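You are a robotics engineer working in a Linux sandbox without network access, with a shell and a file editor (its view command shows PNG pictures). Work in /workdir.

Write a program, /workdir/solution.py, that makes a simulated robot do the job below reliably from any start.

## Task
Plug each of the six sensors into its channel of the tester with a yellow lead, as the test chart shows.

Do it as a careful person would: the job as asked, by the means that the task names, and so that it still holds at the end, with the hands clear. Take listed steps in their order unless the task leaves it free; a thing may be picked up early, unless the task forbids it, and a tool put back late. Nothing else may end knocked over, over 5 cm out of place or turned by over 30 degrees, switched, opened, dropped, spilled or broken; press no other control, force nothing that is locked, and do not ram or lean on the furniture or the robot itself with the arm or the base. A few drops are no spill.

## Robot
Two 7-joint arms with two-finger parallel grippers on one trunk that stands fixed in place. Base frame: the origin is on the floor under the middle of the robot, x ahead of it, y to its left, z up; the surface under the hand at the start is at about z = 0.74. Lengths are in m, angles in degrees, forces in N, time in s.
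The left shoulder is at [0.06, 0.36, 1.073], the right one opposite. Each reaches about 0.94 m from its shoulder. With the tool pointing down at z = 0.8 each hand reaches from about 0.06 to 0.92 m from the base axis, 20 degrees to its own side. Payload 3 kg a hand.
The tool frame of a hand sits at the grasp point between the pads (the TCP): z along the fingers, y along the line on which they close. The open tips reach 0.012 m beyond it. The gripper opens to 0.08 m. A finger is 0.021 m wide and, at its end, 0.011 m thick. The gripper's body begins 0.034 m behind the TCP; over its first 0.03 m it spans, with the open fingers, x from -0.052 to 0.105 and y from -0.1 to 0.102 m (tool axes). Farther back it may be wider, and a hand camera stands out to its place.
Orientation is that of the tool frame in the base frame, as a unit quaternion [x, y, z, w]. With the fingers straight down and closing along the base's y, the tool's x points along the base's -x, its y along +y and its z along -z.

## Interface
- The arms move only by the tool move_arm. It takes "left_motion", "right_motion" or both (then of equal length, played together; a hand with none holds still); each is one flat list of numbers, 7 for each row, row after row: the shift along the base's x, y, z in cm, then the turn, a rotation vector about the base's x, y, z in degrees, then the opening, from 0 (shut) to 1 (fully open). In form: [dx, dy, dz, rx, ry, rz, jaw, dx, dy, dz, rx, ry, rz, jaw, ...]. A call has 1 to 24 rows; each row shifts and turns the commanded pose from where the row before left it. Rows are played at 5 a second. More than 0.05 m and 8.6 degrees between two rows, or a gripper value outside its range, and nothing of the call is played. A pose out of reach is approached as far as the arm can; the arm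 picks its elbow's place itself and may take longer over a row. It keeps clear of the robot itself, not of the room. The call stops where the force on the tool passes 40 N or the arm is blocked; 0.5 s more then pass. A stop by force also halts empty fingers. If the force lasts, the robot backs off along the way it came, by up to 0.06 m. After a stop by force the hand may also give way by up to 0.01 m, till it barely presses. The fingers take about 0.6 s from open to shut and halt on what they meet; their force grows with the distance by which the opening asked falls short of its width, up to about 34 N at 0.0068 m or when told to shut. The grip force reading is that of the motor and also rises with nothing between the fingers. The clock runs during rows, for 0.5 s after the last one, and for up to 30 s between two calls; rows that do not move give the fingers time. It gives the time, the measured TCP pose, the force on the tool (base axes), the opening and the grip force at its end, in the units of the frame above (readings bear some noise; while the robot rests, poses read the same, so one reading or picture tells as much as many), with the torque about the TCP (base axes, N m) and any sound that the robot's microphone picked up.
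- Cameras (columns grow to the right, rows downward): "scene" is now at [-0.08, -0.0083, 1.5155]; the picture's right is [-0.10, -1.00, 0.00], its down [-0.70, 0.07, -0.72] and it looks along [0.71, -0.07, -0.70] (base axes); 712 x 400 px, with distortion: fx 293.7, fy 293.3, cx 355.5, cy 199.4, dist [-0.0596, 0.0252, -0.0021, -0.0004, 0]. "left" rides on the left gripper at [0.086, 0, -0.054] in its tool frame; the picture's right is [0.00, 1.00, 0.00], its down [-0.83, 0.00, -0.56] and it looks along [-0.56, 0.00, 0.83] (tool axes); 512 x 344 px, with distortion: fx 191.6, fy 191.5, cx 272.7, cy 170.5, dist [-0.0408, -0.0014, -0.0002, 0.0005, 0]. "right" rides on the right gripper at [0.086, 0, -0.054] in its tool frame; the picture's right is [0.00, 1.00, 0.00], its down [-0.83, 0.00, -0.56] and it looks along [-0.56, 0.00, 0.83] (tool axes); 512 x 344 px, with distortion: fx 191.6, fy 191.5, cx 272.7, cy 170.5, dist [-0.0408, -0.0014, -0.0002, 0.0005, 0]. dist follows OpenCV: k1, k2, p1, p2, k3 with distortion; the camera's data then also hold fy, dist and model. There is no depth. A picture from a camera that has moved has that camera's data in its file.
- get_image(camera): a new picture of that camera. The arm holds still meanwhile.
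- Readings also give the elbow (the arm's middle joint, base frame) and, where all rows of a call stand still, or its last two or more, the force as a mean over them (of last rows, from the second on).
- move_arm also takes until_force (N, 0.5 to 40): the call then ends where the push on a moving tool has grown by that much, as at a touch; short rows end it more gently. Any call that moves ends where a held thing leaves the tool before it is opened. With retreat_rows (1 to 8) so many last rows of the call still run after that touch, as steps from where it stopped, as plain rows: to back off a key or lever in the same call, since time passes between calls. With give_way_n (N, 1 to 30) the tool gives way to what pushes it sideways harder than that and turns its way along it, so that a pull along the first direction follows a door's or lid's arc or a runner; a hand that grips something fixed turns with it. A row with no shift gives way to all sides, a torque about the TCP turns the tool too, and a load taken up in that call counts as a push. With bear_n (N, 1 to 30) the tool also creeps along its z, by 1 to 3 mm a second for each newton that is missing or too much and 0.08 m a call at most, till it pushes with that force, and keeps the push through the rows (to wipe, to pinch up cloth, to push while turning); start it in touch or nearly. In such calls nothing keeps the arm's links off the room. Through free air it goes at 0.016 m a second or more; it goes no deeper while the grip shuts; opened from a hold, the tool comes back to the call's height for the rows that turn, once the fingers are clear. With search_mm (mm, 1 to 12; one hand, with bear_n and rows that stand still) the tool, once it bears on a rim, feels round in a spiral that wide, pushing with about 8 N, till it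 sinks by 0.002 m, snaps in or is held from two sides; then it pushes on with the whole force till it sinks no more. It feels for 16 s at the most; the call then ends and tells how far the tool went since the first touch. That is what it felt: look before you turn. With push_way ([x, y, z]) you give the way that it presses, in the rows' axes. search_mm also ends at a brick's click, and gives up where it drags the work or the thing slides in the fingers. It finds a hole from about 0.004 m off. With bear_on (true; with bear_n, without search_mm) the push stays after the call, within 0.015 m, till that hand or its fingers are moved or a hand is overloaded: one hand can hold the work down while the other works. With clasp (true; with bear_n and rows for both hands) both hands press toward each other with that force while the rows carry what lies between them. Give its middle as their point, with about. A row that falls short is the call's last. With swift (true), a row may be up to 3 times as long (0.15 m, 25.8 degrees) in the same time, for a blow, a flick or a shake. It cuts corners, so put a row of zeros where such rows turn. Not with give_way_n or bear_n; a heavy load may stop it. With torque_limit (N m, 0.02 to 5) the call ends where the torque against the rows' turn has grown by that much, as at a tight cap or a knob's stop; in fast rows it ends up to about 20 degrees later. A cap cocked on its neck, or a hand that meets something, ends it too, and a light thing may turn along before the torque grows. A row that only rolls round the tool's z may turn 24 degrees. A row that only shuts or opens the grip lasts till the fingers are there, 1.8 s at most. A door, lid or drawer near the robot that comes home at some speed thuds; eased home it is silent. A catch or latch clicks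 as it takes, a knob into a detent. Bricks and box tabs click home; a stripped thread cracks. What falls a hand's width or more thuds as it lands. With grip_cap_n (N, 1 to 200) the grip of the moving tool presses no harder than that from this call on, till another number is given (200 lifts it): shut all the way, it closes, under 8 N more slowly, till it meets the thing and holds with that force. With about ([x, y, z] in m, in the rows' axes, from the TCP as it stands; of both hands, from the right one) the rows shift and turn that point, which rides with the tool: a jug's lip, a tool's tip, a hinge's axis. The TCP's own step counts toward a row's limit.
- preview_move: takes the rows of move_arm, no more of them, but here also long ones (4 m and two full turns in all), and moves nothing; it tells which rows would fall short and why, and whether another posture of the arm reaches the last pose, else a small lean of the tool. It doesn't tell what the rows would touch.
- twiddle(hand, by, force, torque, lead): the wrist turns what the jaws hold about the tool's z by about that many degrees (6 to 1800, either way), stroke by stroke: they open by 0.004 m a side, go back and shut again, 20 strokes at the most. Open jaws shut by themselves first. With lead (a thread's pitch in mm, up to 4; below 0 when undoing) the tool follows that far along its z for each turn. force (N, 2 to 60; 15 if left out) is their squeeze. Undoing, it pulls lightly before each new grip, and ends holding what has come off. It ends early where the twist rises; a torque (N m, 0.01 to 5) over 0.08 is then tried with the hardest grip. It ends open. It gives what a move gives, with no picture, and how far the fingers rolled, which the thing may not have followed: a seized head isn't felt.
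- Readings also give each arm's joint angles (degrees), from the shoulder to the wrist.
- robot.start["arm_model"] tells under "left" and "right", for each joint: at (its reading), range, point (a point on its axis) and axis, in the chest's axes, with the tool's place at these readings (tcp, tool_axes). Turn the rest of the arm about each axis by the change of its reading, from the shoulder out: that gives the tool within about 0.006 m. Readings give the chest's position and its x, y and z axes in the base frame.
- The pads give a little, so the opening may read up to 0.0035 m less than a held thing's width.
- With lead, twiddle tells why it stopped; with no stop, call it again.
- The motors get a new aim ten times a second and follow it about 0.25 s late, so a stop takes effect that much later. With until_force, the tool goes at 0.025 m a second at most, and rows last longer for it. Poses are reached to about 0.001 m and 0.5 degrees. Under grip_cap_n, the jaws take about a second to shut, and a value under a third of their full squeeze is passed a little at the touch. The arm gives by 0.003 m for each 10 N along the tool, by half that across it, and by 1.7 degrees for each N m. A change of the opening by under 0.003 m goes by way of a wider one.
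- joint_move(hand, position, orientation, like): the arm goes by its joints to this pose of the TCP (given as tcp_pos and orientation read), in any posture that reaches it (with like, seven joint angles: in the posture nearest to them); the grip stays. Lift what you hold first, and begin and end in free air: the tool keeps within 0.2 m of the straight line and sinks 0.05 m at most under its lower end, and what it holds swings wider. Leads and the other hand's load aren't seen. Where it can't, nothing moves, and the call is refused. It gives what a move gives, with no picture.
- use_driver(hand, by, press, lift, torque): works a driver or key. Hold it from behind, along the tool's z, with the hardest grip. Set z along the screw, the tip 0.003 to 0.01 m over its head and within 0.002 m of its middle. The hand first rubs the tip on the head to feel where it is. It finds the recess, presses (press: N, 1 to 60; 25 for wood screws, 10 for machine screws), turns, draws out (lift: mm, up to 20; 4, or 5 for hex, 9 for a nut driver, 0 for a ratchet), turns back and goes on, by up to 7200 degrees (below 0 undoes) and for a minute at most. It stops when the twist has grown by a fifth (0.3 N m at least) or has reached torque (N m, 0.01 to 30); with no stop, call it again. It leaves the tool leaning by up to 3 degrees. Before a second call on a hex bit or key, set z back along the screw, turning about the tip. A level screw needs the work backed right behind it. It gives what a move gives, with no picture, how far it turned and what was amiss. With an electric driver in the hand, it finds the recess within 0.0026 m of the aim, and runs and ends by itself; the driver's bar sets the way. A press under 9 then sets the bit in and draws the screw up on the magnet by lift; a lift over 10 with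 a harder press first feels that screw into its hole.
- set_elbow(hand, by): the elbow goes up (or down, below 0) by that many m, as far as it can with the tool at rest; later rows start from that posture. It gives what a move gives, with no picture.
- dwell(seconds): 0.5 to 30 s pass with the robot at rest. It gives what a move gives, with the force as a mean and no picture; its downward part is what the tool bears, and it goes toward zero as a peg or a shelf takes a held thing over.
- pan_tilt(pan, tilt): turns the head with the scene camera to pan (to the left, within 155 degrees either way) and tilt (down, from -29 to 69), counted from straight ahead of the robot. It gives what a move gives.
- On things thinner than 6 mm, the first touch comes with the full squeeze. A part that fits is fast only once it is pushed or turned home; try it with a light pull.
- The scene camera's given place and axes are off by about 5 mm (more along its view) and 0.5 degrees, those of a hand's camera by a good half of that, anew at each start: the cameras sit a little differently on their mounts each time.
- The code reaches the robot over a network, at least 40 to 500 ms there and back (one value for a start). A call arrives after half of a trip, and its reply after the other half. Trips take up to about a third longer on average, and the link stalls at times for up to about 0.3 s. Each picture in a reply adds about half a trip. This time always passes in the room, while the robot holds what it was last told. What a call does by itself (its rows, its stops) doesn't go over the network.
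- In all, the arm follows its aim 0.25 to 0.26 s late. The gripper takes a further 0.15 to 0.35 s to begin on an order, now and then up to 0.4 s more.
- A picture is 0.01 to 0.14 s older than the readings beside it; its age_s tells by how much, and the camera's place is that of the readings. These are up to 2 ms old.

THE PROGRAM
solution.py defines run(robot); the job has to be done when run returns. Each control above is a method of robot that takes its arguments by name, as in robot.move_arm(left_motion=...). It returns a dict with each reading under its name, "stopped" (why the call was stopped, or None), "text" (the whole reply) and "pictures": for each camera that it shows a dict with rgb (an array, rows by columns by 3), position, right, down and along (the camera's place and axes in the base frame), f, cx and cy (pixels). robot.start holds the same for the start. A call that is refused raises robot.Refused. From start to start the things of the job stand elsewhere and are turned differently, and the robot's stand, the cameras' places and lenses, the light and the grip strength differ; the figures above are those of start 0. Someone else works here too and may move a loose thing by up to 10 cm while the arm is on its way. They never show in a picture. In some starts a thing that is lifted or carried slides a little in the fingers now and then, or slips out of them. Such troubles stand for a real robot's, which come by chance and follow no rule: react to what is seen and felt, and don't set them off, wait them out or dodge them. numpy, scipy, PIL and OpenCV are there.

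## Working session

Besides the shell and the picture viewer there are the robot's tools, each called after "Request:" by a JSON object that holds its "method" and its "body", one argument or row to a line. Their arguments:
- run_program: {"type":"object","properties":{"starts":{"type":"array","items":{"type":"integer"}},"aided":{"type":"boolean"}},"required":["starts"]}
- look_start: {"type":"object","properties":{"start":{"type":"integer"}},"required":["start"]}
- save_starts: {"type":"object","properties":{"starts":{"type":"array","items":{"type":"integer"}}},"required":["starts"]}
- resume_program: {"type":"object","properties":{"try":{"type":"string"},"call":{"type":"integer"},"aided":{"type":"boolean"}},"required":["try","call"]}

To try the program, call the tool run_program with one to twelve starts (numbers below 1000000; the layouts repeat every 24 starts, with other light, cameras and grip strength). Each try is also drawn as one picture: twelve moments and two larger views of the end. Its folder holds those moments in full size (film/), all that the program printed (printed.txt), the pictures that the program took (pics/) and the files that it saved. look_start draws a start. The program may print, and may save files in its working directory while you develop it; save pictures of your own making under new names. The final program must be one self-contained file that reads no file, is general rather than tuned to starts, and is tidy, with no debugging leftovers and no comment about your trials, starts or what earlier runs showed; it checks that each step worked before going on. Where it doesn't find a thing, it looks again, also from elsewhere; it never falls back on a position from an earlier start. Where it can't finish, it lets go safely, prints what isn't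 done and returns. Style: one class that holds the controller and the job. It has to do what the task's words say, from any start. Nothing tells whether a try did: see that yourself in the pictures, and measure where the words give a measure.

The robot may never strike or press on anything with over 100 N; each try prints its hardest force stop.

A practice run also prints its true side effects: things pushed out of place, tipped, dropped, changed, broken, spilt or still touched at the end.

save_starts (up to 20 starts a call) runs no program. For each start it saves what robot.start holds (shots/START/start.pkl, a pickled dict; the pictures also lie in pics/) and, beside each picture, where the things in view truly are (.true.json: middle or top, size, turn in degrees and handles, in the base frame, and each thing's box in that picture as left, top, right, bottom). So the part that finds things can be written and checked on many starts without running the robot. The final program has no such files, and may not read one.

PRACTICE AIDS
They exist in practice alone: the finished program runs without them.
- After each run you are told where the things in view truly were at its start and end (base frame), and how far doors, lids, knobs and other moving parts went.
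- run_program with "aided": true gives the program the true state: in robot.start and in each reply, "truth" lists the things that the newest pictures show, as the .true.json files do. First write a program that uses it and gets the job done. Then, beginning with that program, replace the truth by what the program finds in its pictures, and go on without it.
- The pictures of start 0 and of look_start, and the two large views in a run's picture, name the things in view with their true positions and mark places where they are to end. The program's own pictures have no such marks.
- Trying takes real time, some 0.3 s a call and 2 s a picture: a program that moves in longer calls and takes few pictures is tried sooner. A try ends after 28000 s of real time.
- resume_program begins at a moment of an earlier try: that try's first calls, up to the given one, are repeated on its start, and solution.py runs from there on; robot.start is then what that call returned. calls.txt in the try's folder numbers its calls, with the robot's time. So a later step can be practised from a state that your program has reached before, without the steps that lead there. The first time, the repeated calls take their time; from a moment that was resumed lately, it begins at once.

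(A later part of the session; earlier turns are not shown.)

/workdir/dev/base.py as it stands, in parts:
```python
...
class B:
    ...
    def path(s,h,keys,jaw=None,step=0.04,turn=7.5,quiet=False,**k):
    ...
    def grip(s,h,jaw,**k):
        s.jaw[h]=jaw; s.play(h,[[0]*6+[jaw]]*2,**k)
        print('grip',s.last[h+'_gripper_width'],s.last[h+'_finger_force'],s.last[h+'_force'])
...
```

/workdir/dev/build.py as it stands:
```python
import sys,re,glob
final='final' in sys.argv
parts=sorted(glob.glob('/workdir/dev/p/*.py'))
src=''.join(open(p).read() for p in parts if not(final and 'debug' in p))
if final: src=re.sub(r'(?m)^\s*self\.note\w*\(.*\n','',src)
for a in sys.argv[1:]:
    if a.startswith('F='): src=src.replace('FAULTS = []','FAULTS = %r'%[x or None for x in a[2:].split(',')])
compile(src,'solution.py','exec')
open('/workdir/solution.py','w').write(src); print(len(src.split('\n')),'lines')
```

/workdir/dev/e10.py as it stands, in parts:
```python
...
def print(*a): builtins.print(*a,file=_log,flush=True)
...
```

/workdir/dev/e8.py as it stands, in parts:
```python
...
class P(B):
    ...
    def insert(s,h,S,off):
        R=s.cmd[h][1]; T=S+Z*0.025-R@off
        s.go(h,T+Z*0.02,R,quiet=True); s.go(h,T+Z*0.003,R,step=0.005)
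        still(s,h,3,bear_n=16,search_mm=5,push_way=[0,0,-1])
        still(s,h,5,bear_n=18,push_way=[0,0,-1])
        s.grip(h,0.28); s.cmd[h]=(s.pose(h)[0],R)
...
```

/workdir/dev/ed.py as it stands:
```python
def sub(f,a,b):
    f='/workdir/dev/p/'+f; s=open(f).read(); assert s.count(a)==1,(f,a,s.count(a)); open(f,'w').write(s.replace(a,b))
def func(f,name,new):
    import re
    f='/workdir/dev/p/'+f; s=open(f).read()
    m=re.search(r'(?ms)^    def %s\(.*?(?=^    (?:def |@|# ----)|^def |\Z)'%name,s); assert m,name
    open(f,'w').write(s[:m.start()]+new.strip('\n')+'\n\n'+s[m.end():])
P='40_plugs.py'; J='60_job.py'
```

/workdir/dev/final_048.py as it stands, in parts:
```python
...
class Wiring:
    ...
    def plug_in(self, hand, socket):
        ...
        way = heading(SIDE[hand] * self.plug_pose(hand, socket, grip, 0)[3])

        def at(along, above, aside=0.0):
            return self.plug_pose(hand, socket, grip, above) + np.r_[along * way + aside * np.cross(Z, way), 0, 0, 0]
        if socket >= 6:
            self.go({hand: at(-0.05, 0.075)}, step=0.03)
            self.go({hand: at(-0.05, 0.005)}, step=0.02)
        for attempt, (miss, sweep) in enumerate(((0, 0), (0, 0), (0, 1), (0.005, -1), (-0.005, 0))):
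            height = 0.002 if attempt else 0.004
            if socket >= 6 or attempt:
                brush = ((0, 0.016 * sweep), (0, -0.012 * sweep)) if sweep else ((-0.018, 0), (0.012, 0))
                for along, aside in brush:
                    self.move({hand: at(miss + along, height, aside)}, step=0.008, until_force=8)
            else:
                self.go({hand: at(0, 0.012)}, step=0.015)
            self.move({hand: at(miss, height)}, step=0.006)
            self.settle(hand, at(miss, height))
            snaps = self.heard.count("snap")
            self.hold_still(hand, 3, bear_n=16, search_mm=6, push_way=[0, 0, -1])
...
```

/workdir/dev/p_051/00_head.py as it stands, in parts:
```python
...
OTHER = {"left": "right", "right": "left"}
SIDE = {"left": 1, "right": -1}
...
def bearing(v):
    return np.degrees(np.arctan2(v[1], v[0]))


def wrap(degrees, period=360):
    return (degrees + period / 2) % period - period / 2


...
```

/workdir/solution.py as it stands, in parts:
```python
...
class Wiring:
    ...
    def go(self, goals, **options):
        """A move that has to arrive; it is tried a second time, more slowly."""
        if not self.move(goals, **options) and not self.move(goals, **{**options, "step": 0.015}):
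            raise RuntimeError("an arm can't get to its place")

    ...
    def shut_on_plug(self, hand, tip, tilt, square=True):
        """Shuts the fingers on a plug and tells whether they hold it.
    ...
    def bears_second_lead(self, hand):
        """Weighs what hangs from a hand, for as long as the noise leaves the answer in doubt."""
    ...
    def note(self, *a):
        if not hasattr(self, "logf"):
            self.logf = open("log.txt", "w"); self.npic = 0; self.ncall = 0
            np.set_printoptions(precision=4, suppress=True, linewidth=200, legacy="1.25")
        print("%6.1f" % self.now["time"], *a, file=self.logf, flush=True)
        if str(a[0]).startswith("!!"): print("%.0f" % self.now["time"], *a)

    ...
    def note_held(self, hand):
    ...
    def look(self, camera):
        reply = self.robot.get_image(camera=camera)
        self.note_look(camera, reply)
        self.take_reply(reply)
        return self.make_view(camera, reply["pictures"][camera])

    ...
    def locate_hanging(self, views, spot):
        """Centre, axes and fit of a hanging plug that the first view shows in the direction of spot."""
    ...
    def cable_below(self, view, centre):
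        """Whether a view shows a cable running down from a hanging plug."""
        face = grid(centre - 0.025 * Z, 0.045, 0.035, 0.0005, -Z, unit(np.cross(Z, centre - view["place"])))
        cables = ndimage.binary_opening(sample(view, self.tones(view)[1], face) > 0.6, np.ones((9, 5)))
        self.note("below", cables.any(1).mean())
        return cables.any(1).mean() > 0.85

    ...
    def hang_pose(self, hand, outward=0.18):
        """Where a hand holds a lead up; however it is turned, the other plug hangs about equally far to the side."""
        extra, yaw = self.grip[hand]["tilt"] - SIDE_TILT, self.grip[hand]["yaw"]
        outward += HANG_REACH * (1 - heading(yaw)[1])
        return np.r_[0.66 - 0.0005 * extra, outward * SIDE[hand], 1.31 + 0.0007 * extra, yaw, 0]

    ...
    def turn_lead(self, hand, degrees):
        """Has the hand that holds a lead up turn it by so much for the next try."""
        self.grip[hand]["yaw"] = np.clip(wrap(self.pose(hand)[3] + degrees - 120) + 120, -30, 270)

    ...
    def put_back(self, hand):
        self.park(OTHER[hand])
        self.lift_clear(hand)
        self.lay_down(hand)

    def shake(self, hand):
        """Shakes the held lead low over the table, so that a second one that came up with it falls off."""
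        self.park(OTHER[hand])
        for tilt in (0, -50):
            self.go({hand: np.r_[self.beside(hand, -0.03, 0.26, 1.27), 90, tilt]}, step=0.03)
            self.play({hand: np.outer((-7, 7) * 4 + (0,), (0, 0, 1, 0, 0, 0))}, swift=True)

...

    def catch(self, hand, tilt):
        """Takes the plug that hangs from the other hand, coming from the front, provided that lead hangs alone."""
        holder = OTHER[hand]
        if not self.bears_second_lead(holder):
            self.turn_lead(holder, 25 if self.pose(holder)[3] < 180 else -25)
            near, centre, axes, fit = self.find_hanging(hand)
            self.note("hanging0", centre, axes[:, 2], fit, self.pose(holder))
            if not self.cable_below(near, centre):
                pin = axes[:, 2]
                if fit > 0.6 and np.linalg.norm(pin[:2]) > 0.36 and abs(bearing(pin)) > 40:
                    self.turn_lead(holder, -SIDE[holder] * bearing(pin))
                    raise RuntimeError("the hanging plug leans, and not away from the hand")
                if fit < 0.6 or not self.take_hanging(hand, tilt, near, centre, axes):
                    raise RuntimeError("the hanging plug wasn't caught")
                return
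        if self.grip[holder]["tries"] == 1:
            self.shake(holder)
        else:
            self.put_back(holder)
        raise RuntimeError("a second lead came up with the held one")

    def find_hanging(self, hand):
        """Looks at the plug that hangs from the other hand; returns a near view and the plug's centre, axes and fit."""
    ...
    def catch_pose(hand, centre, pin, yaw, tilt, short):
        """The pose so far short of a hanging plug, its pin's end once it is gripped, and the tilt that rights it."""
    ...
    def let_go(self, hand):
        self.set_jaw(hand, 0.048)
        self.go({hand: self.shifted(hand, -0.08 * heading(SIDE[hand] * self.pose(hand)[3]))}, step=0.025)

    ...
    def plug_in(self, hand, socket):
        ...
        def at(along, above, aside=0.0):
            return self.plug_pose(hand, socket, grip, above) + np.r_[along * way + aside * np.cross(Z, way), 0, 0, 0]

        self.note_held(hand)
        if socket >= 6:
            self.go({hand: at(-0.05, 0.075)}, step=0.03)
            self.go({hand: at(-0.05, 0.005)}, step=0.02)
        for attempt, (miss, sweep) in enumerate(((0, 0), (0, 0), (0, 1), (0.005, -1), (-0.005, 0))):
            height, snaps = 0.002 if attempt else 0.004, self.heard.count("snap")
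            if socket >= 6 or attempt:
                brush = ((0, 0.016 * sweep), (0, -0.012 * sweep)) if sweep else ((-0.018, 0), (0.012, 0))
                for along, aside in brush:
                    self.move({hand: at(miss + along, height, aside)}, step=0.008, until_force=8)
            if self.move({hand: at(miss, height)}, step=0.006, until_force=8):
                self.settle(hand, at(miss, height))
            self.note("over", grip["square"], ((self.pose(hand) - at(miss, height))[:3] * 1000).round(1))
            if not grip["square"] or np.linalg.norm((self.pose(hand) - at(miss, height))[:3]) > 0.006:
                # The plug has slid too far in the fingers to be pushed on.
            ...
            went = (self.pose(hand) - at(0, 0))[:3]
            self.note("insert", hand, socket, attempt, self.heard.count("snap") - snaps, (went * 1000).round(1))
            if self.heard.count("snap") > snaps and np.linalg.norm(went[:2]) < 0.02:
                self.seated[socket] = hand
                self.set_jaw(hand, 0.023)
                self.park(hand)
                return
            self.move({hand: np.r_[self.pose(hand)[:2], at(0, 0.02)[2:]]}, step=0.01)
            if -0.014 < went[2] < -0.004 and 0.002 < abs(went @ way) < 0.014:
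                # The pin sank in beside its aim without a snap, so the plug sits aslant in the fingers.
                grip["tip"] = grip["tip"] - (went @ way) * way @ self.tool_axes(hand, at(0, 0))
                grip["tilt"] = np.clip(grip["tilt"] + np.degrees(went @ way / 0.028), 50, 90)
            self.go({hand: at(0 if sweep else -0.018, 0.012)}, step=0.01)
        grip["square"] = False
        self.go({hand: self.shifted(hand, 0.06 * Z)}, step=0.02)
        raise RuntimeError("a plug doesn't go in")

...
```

View /workdir/v/nosnap.png

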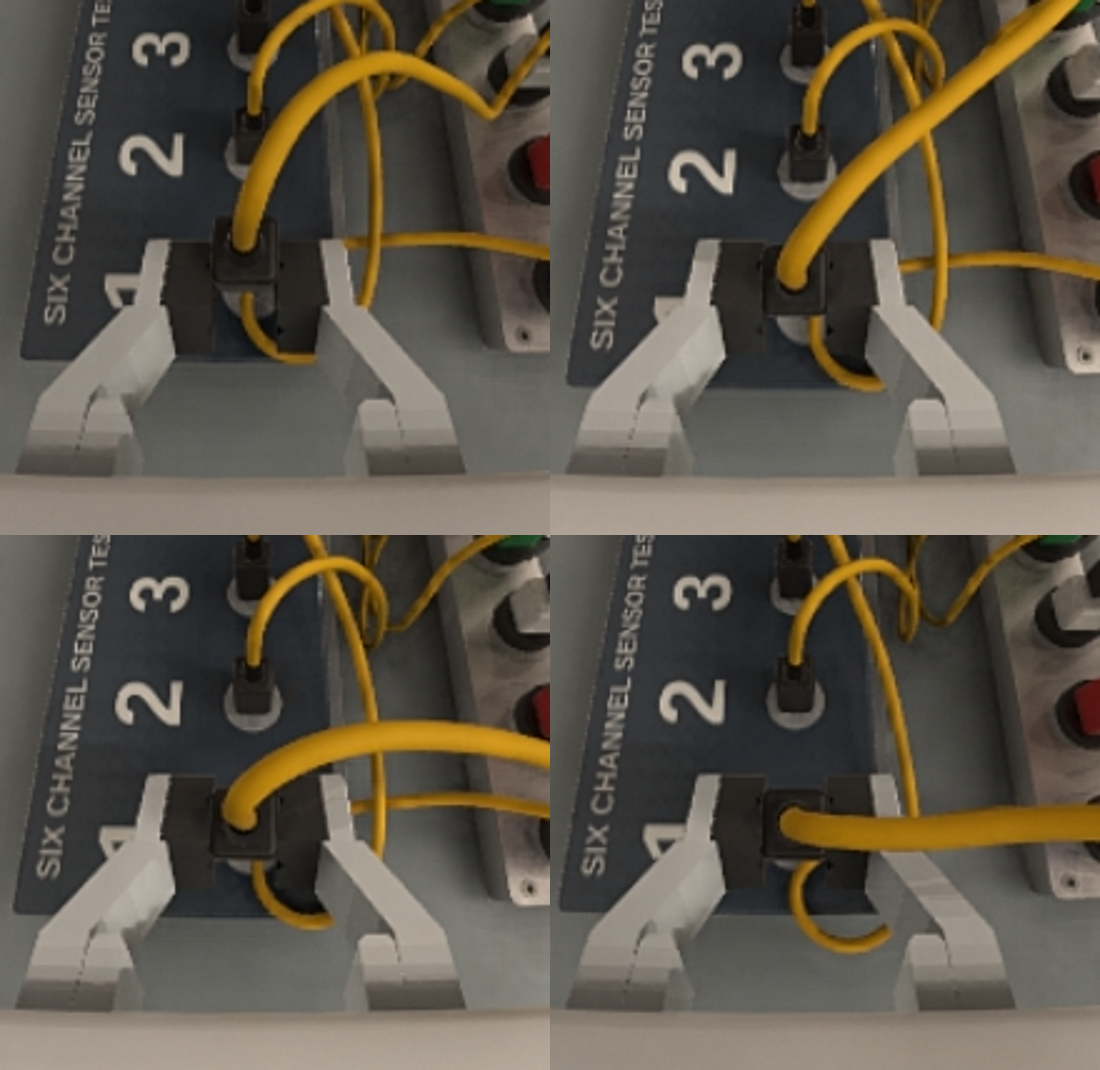

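```bash
cd /workdir/dev; cat > /tmp/e3.py <<'EOF'
import sys; sys.path.insert(0,'/workdir/dev')
from ed import *
sub(J,'''            height, snaps = 0.002 if attempt else 0.004, self.heard.count("snap")
''','''            height = 0.002 if attempt else 0.004
            snaps = self.heard.count("snap")
''')
sub(J,'''            if -0.014 < went[2] < -0.004 and 0.002 < abs(went @ way) < 0.014:
''','''            if went[2] < -0.02:
                # The pin went down past the socket, so it isn't where the hand takes it to be.
                break
            if -0.014 < went[2] < -0.004 and 0.002 < abs(went @ way) < 0.014:
''')
sub(J,'''                    raise RuntimeError("the hanging plug leans, and not away from the hand")
''','''                    raise RuntimeError("the hanging plug leans the wrong way")
''')
EOF
python3 /tmp/e3.py; python3 build.py final; awk 'length>120' ../solution.py | wc -l; grep -n "note\|truth\|open(" ../solution.py; python3 -m pyflakes ../solution.py 2>&1 | head; diff ../solution.py final_048.py
```

```text
1198 lines
0
424:        """The channel for each colour, from two views; also notes where the board stands."""
python3.13: No module named pyflakes
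55c55
< # Height of the lower plug of a lead that is held up, and how far it hangs from below the fingers (m).
---
> # Height of the lower plug of a lead that is held up (m).
57d56
< HANG_REACH = 0.07
158a158
>         self.setbacks = 0
253c253
<         self.grip[hand] = {"tip": tip, "tilt": tilt, "square": square, "yaw": 90, "tries": 0}
---
>         self.grip[hand] = {"tip": tip, "tilt": tilt, "square": square, "tries": 0}
837,839c837,839
<         """Where a hand holds a lead up; however it is turned, the other plug hangs about equally far to the side."""
<         extra, yaw = self.grip[hand]["tilt"] - SIDE_TILT, self.grip[hand]["yaw"]
<         outward += HANG_REACH * (1 - heading(yaw)[1])
---
>         """Where a hand holds a lead up; after a setback it shows the other plug turned differently."""
>         extra = self.grip[hand]["tilt"] - SIDE_TILT
>         yaw = (90, 105, 120, 140, 70)[self.setbacks % 5]
842,850d841
<     @staticmethod
<     def hanging_place(hand, pose):
<         """Where the free plug is to be expected when a hand holds its lead up at this pose."""
<         return np.r_[pose[:2], HANG_HEIGHT] + HANG_REACH * heading(SIDE[hand] * pose[3])
< 
<     def turn_lead(self, hand, degrees):
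<         """Has the hand that holds a lead up turn it by so much for the next try."""
<         self.grip[hand]["yaw"] = np.clip(wrap(self.pose(hand)[3] + degrees - 120) + 120, -30, 270)
< 
856c847
<         if pose[2] > 1.295:
---
>         if np.linalg.norm(pose[:3] - self.hang_pose(hand)[:3]) < 0.03:
872,873c863
<         ready = self.hanging_place(hand, self.hang_pose(hand)) + (-0.13, -0.05 * side, 0.04)
<         self.go({hand: self.hang_pose(hand), other: np.r_[ready, 0, FRONT_TILT]}, least=18)
---
>         self.go({hand: self.hang_pose(hand), other: (0.53, 0.2 * side, 0.98, 0, FRONT_TILT)}, least=18)
915d904
<             self.turn_lead(holder, 25 if self.pose(holder)[3] < 180 else -25)
918,921d906
<                 pin = axes[:, 2]
<                 if fit > 0.6 and np.linalg.norm(pin[:2]) > 0.36 and abs(bearing(pin)) > 40:
<                     self.turn_lead(holder, -SIDE[holder] * bearing(pin))
<                     raise RuntimeError("the hanging plug leans the wrong way")
933,938c918,922
<         side = SIDE[OTHER[hand]]
<         expected = self.hanging_place(OTHER[hand], self.pose(OTHER[hand]))
<         for back, inward, up in ((0.13, 0.05, 0.04), (0.14, 0.02, 0.12), (0.16, 0.11, 0.02)):
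<             place = expected + (-back, -inward * side, up)
<             if np.linalg.norm(self.pose(hand)[:3] - place) > 0.01:
<                 self.go({hand: np.r_[place, 0, FRONT_TILT]})
---
>         side, holder = SIDE[OTHER[hand]], self.pose(OTHER[hand])
>         expected = np.r_[holder[:2], HANG_HEIGHT] + 0.07 * heading(side * holder[3])
>         for place in ((0.53, 0.2, 0.98), (0.52, 0.23, 1.06), (0.5, 0.14, 0.96)):
>             if np.linalg.norm(self.pose(hand)[:3] - np.multiply(place, (1, side, 1))) > 0.01:
>                 self.go({hand: (place[0], place[1] * side, place[2], 0, FRONT_TILT)})
1021d1004
<             snaps = self.heard.count("snap")
1026,1030c1009,1013
<             if self.move({hand: at(miss, height)}, step=0.006, until_force=8):
<                 self.settle(hand, at(miss, height))
<             if not grip["square"] or np.linalg.norm((self.pose(hand) - at(miss, height))[:3]) > 0.006:
<                 # The plug has slid too far in the fingers to be pushed on.
<                 break
---
>             else:
>                 self.go({hand: at(0, 0.012)}, step=0.015)
>             self.move({hand: at(miss, height)}, step=0.006)
>             self.settle(hand, at(miss, height))
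>             snaps = self.heard.count("snap")
1041,1043d1023
<             if went[2] < -0.02:
<                 # The pin went down past the socket, so it isn't where the hand takes it to be.
<                 break
1050c1030
<         self.go({hand: self.shifted(hand, 0.06 * Z)}, step=0.02)
---
>         self.go({hand: at(0, 0.07)}, step=0.02)
1118c1098
<         setbacks = 0
---
>         self.setbacks = 0
1123,1124c1103,1104
<                 setbacks += 1
<                 if setbacks > 20:
---
>                 self.setbacks += 1
>                 if self.setbacks > 20:
```

```bash
cd /workdir/dev; cat > /tmp/e4.py <<'EOF'
import sys; sys.path.insert(0,'/workdir/dev')
from ed import *
sub('00_head.py','''# Height of the lower plug of a lead that is held up, and how far it hangs from below the fingers (m).
HANG_HEIGHT = 0.94
''','''# A lead that is held up: the heights of the hand and of the lower plug, and that plug's level distance from it (m).
HOLD_HEIGHT = 1.31
HANG_HEIGHT = 0.94
''')
sub(J,'outward * SIDE[hand], 1.31 + 0.0007 * extra','outward * SIDE[hand], HOLD_HEIGHT + 0.0007 * extra')
sub(J,'if pose[2] > 1.295:','if pose[2] > HOLD_HEIGHT - 0.015:')
func(J,'catch','''
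    def catch(self, hand, tilt):
        """Takes the plug that hangs from the other hand, coming from the front, provided that lead hangs alone."""
        holder = OTHER[hand]
        if not self.bears_second_lead(holder):
            self.turn_next_time(holder, 25 if self.pose(holder)[3] < 180 else -25)
            near, centre, axes, fit = self.find_hanging(hand)
            self.note("hanging0", centre, axes[:, 2], fit, self.pose(holder))
            if not self.cable_below(near, centre):
                self.take_hanging(hand, tilt, near, centre, axes, fit)
                return
        if self.grip[holder]["tries"] == 1:
            self.shake(holder)
        else:
            self.put_back(holder)
        raise RuntimeError("a second lead came up with the held one")
''')
sub(J,'''    def turn_lead(self, hand, degrees):
        """Has the hand that holds a lead up turn it by so much for the next try."""
''','''    def turn_next_time(self, hand, degrees):
        """If the other plug isn't caught, the hand that holds the lead up will show it turned by so much."""
''')
func(J,'take_hanging','''
    def take_hanging(self, hand, tilt, view, centre, axes, fit):
        """Looks at a hanging plug once more from close by and grips it. A kinked lead must lean away from the hand."""
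        self.note("hanging", centre, wrap(bearing(axes[:, 0]), 90), axes[:, 2])
        pin = axes[:, 2]
        if fit < 0.6:
            raise RuntimeError("the hanging plug isn't seen clearly")
        if np.linalg.norm(pin[:2]) > 0.36 and abs(bearing(pin)) > 40:
            self.turn_next_time(OTHER[hand], SIDE[hand] * bearing(pin))
            raise RuntimeError("the hanging plug leans the wrong way")
        yaw = np.clip(wrap(SIDE[hand] * bearing(axes[:, 0]) + 11.5, 90) - 11.5, -35, 12)
        self.go({hand: self.catch_pose(hand, centre, pin, yaw, tilt, 0.055)[0]})
        centre, axes, fit = self.locate_hanging([view, self.look(hand)], centre)
        self.note("hanging", centre, wrap(bearing(axes[:, 0]), 90), fit, axes[:, 2])
        pose, tip, upright = self.catch_pose(hand, centre, axes[:, 2], yaw, tilt, 0.005)
        if fit > 0.78 and 53 < upright < 88:
            self.go({hand: pose}, step=0.015)
            if self.shut_on_plug(hand, tip, upright):
                self.lower_height = max(centre[2], HANG_HEIGHT)
                self.note_held(hand)
                return
        self.let_go(hand)
        raise RuntimeError("the hanging plug wasn't caught")
''')
sub('30_chart.py','also notes where the board stands','also keeps where the board stands')
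EOF
python3 /tmp/e4.py; grep -n "turn_lead\|take_hanging\|turn_next" p/*.py; python3 build.py F=top3,,hung,,after,,low4:14:0,,top6,,untrue,; python3 - <<'EOF'
import ast,builtins
src=open('/workdir/solution.py').read(); t=ast.parse(src)
cls=[n for n in t.body if isinstance(n,ast.ClassDef)][0]
meth={f.name for f in cls.body if isinstance(f,ast.FunctionDef)}
used={n.attr for n in ast.walk(t) if isinstance(n,ast.Attribute) and isinstance(n.value,ast.Name) and n.value.id=='self'}
stored={n.attr for n in ast.walk(t) if isinstance(n,ast.Attribute) and isinstance(n.ctx,ast.Store)}
print('unused',meth-used,'undefined',used-meth-stored)
EOF
```

```text
p/60_job.py:187:    def turn_next_time(self, hand, degrees):
p/60_job.py:256:            self.turn_next_time(holder, 25 if self.pose(holder)[3] < 180 else -25)
p/60_job.py:260:                self.take_hanging(hand, tilt, near, centre, axes, fit)
p/60_job.py:284:    def take_hanging(self, hand, tilt, view, centre, axes, fit):
p/60_job.py:291:            self.turn_next_time(OTHER[hand], SIDE[hand] * bearing(pin))
1281 lines
unused {'run', '__init__'} undefined {'FAULTS'}
```

Request:
{"method": "run_program", "body": {
  "starts": [3552,3553,3554,3555],
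  "aided": true
}}

```text
start 3552: the program ran to its end; ended at 1183 s after 512 calls; force stops 0; side effects: none; picture: runs/052_start3552/film.png
truly, at the start (base frame, m): test lead middle [0.631, 0.305, 0.745]; test plug middle [0.576, 0.197, 0.747], turned -12.0 degrees; test plug middle [0.623, 0.188, 0.747], turned 3.0 degrees; test lead middle [0.691, 0.323, 0.743]; test plug middle [0.705, 0.205, 0.747], turned 115.0 degrees; test plug middle [0.748, 0.218, 0.747], turned 81.0 degrees; test lead middle [0.838, 0.327, 0.743]; test plug middle [0.813, 0.21, 0.747], turned 96.0 degrees; test plug middle [0.861, 0.209, 0.747], turned 76.0 degrees; test lead middle [0.556, -0.323, 0.743]; test plug middle [0.569, -0.205, 0.747], turned -56.0 degrees; test plug middle [0.615, -0.22, 0.747], turned -95.0 degrees; test lead middle [0.739, -0.351, 0.743]; test plug middle [0.721, -0.233, 0.747], turned -87.0 degrees; test plug middle [0.769, -0.235, 0.747], turned -106.0 degrees; test lead middle [0.818, -0.364, 0.743]
truly, at the end (base frame, m): test lead middle [0.694, 0.0, 0.847]; test plug middle [0.65, 0.09, 0.817], turned -90.0 degrees; test plug middle [0.78, -0.005, 0.818], turned -91.0 degrees; test lead middle [0.722, 0.002, 0.861]; test plug middle [0.78, 0.089, 0.817], turned 179.0 degrees; test plug middle [0.65, 0.042, 0.817], turned -1.0 degrees; test lead middle [0.752, -0.063, 0.855]; test plug middle [0.78, 0.042, 0.817], turned -91.0 degrees; test plug middle [0.65, -0.054, 0.817], turned -90.0 degrees; test lead middle [0.719, -0.1, 0.812]; test plug middle [0.65, -0.15, 0.817], turned 90.0 degrees; test plug middle [0.78, -0.053, 0.818], turned 93.0 degrees; test lead middle [0.715, -0.043, 0.818]; test plug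 middle [0.65, -0.006, 0.817], turned 90.0 degrees; test plug middle [0.78, -0.102, 0.817], turned 90.0 degrees; test lead middle [0.713, -0.105, 0.819]
257 !! FAULT 1 top3 left
261 !! setback a plug slipped out of the left hand
309 !! setback the hanging plug leans the wrong way
584 !! FAULT 3 hung left
588 !! setback a plug slipped out of the left hand
875 !! setback something is in the way of the fingers
896 !! setback the plug isn't where it was
1017 !! FAULT 5 after right
1022 !! setback a plug slipped out of the right hand
All six sensors are connected.

start 3553: the program ran to its end; ended at 1161 s after 505 calls; force stops 0; side effects: none; picture: runs/052_start3553/film.png
truly, at the start (base frame, m): test lead middle [0.719, 0.388, 0.743]; test plug middle [0.672, 0.278, 0.747], turned 97.0 degrees; test plug middle [0.719, 0.269, 0.747], turned -48.0 degrees; test lead middle [0.698, 0.297, 0.744]; test plug middle [0.667, 0.183, 0.747], turned 69.0 degrees; test plug middle [0.715, 0.181, 0.747], turned 91.0 degrees; test lead middle [0.841, 0.346, 0.743]; test plug middle [0.798, 0.234, 0.747], turned 87.0 degrees; test plug middle [0.845, 0.226, 0.747], turned 66.0 degrees; test lead middle [0.55, -0.361, 0.742]; test plug middle [0.578, -0.245, 0.747], turned -67.0 degrees; test plug middle [0.621, -0.265, 0.747], turned -47.0 degrees; test lead middle [0.679, -0.362, 0.743]; test plug middle [0.666, -0.244, 0.747], turned -89.0 degrees; test plug middle [0.714, -0.248, 0.747], turned -108.0 degrees; test lead middle [0.83, -0.391, 0.743]
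truly, at the end (base frame, m): test lead middle [0.701, 0.109, 0.852]; test plug middle [0.651, 0.042, 0.817], turned -90.0 degrees; test plug middle [0.78, 0.089, 0.818], turned -1.0 degrees; test lead middle [0.708, 0.002, 0.886]; test plug middle [0.651, -0.054, 0.818], turned -90.0 degrees; test plug middle [0.78, 0.042, 0.817], turned -90.0 degrees; test lead middle [0.7, 0.022, 0.824]; test plug middle [0.65, 0.09, 0.817], turned -91.0 degrees; test plug middle [0.78, -0.006, 0.817], turned -91.0 degrees; test lead middle [0.718, -0.095, 0.812]; test plug middle [0.651, -0.15, 0.817], turned 91.0 degrees; test plug middle [0.78, -0.054, 0.817], turned 90.0 degrees; test lead middle [0.719, -0.04, 0.814]; test plug middle [0.65, -0.006, 0.817], turned 91.0 degrees; test plug middle [0.78, -0.102, 0.817], turned 90.0 degrees; test lead middle [0.693, -0.096, 0.842]
242 !! FAULT 1 low4:14:0 right
281 !! setback a plug doesn't go in
644 !! FAULT 3 top6 left
654 !! setback a plug doesn't go in
721 !! setback the hanging plug leans the wrong way
979 !! FAULT 5 untrue left
All six sensors are connected.

start 3554: the program ran to its end; ended at 1191 s after 575 calls; force stops 0; side effects: none; picture: runs/052_start3554/film.png
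truly, at the start (base frame, m): test lead middle [0.569, 0.279, 0.743]; test plug middle [0.564, 0.159, 0.747], turned 105.0 degrees; test plug middle [0.611, 0.167, 0.747], turned 85.0 degrees; test lead middle [0.757, 0.339, 0.744]; test plug middle [0.69, 0.238, 0.747], turned 78.0 degrees; test plug middle [0.736, 0.223, 0.747], turned 68.0 degrees; test lead middle [0.781, 0.317, 0.744]; test plug middle [0.811, 0.198, 0.747], turned 9.0 degrees; test plug middle [0.855, 0.227, 0.747], turned 41.0 degrees; test lead middle [0.646, -0.394, 0.743]; test plug middle [0.592, -0.287, 0.747], turned -67.0 degrees; test plug middle [0.638, -0.274, 0.747], turned -90.0 degrees; test lead middle [0.72, -0.363, 0.743]; test plug middle [0.697, -0.241, 0.747], turned -62.0 degrees; test plug middle [0.746, -0.252, 0.747], turned -109.0 degrees; test lead middle [0.801, -0.381, 0.743]
truly, at the end (base frame, m): test lead middle [0.681, 0.089, 0.833]; test plug middle [0.65, 0.042, 0.817], turned -90.0 degrees; test plug middle [0.78, 0.091, 0.818], turned 179.0 degrees; test lead middle [0.715, -0.027, 0.811]; test plug middle [0.65, -0.054, 0.817], turned -90.0 degrees; test plug middle [0.78, 0.041, 0.818], turned -90.0 degrees; test lead middle [0.712, 0.028, 0.813]; test plug middle [0.65, 0.09, 0.817], turned -91.0 degrees; test plug middle [0.78, -0.006, 0.817], turned -91.0 degrees; test lead middle [0.719, -0.096, 0.812]; test plug middle [0.65, -0.15, 0.817], turned 90.0 degrees; test plug middle [0.78, -0.053, 0.818], turned 91.0 degrees; test lead middle [0.719, -0.037, 0.815]; test plug middle [0.65, -0.006, 0.817], turned 90.0 degrees; test plug middle [0.78, -0.102, 0.817], turned 91.0 degrees; test lead middle [0.718, -0.102, 0.815]
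181 !! FAULT 1 hung left
186 !! setback a plug slipped out of the left hand
431 !! setback something is in the way of the fingers
453 !! setback something is in the way of the fingers
473 !! setback something is in the way of the fingers
493 !! setback something is in the way of the fingers
518 !! setback something is in the way of the fingers
615 !! FAULT 3 after right
619 !! setback a plug slipped out of the right hand
883 !! setback something is in the way of the fingers
903 !! setback something is in the way of the fingers
927 !! setback something is in the way of the fingers
1003 !! FAULT 5 low4:14:0 right
1038 !! setback a plug doesn't go in
All six sensors are connected.

start 3555: the program ran to its end; ended at 1270 s after 502 calls; force stops 0; side effects: none; picture: runs/052_start3555/film.png
truly, at the start (base frame, m): test lead middle [0.662, 0.319, 0.744]; test plug middle [0.616, 0.203, 0.747], turned -35.0 degrees; test plug middle [0.663, 0.206, 0.747], turned 68.0 degrees; test lead middle [0.716, 0.323, 0.744]; test plug middle [0.7, 0.205, 0.747], turned -177.0 degrees; test plug middle [0.746, 0.208, 0.747], turned 174.0 degrees; test lead middle [0.854, 0.339, 0.743]; test plug middle [0.826, 0.223, 0.747], turned 94.0 degrees; test plug middle [0.874, 0.221, 0.747], turned 74.0 degrees; test lead middle [0.78, -0.443, 0.744]; test plug middle [0.725, -0.329, 0.747], turned 70.0 degrees; test plug middle [0.779, -0.331, 0.747], turned -72.0 degrees; test lead middle [0.675, -0.368, 0.743]; test plug middle [0.673, -0.249, 0.747], turned -93.0 degrees; test plug middle [0.72, -0.258, 0.747], turned -115.0 degrees; test lead middle [0.818, -0.36, 0.743]
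truly, at the end (base frame, m): test lead middle [0.706, 0.051, 0.828]; test plug middle [0.78, 0.09, 0.817], turned -90.0 degrees; test plug middle [0.65, 0.042, 0.817], turned -91.0 degrees; test lead middle [0.712, 0.033, 0.814]; test plug middle [0.65, 0.09, 0.817], turned -90.0 degrees; test plug middle [0.78, -0.006, 0.817], turned -91.0 degrees; test lead middle [0.71, 0.007, 0.824]; test plug middle [0.651, -0.054, 0.818], turned -90.0 degrees; test plug middle [0.78, 0.041, 0.818], turned -2.0 degrees; test lead middle [0.72, -0.101, 0.813]; test plug middle [0.65, -0.102, 0.817], turned 90.0 degrees; test plug middle [0.78, -0.149, 0.817], turned 90.0 degrees; test lead middle [0.718, -0.098, 0.813]; test plug middle [0.649, -0.15, 0.818], turned 89.0 degrees; test plug middle [0.78, -0.053, 0.818], turned 91.0 degrees; test lead middle [0.718, -0.039, 0.814]
263 !! FAULT 1 low4:14:0 right
304 !! setback a plug doesn't go in
690 !! FAULT 3 top6 left
700 !! setback a plug doesn't go in
1044 !! FAULT 5 untrue left
1125 !! setback the hanging plug leans the wrong way
All six sensors are connected.
```

```bash
cd /workdir/dev; cp -r p p_052; python3 build.py final; awk 'length>120' ../solution.py | wc -l; grep -c "note\|truth\|open(\|FAULT" ../solution.py; cp ../solution.py final_053.py; grep -n "print(" ../solution.py
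```

```text
1200 lines
0
0
1175:                print(f"While clearing the hands: {trouble}")
1189:            print(f"Stopped: {trouble}")
1193:            print("Not connected, counted from the left: sensors", *(left or range(1, 7)))
1195:            print("All six sensors are connected.")
```

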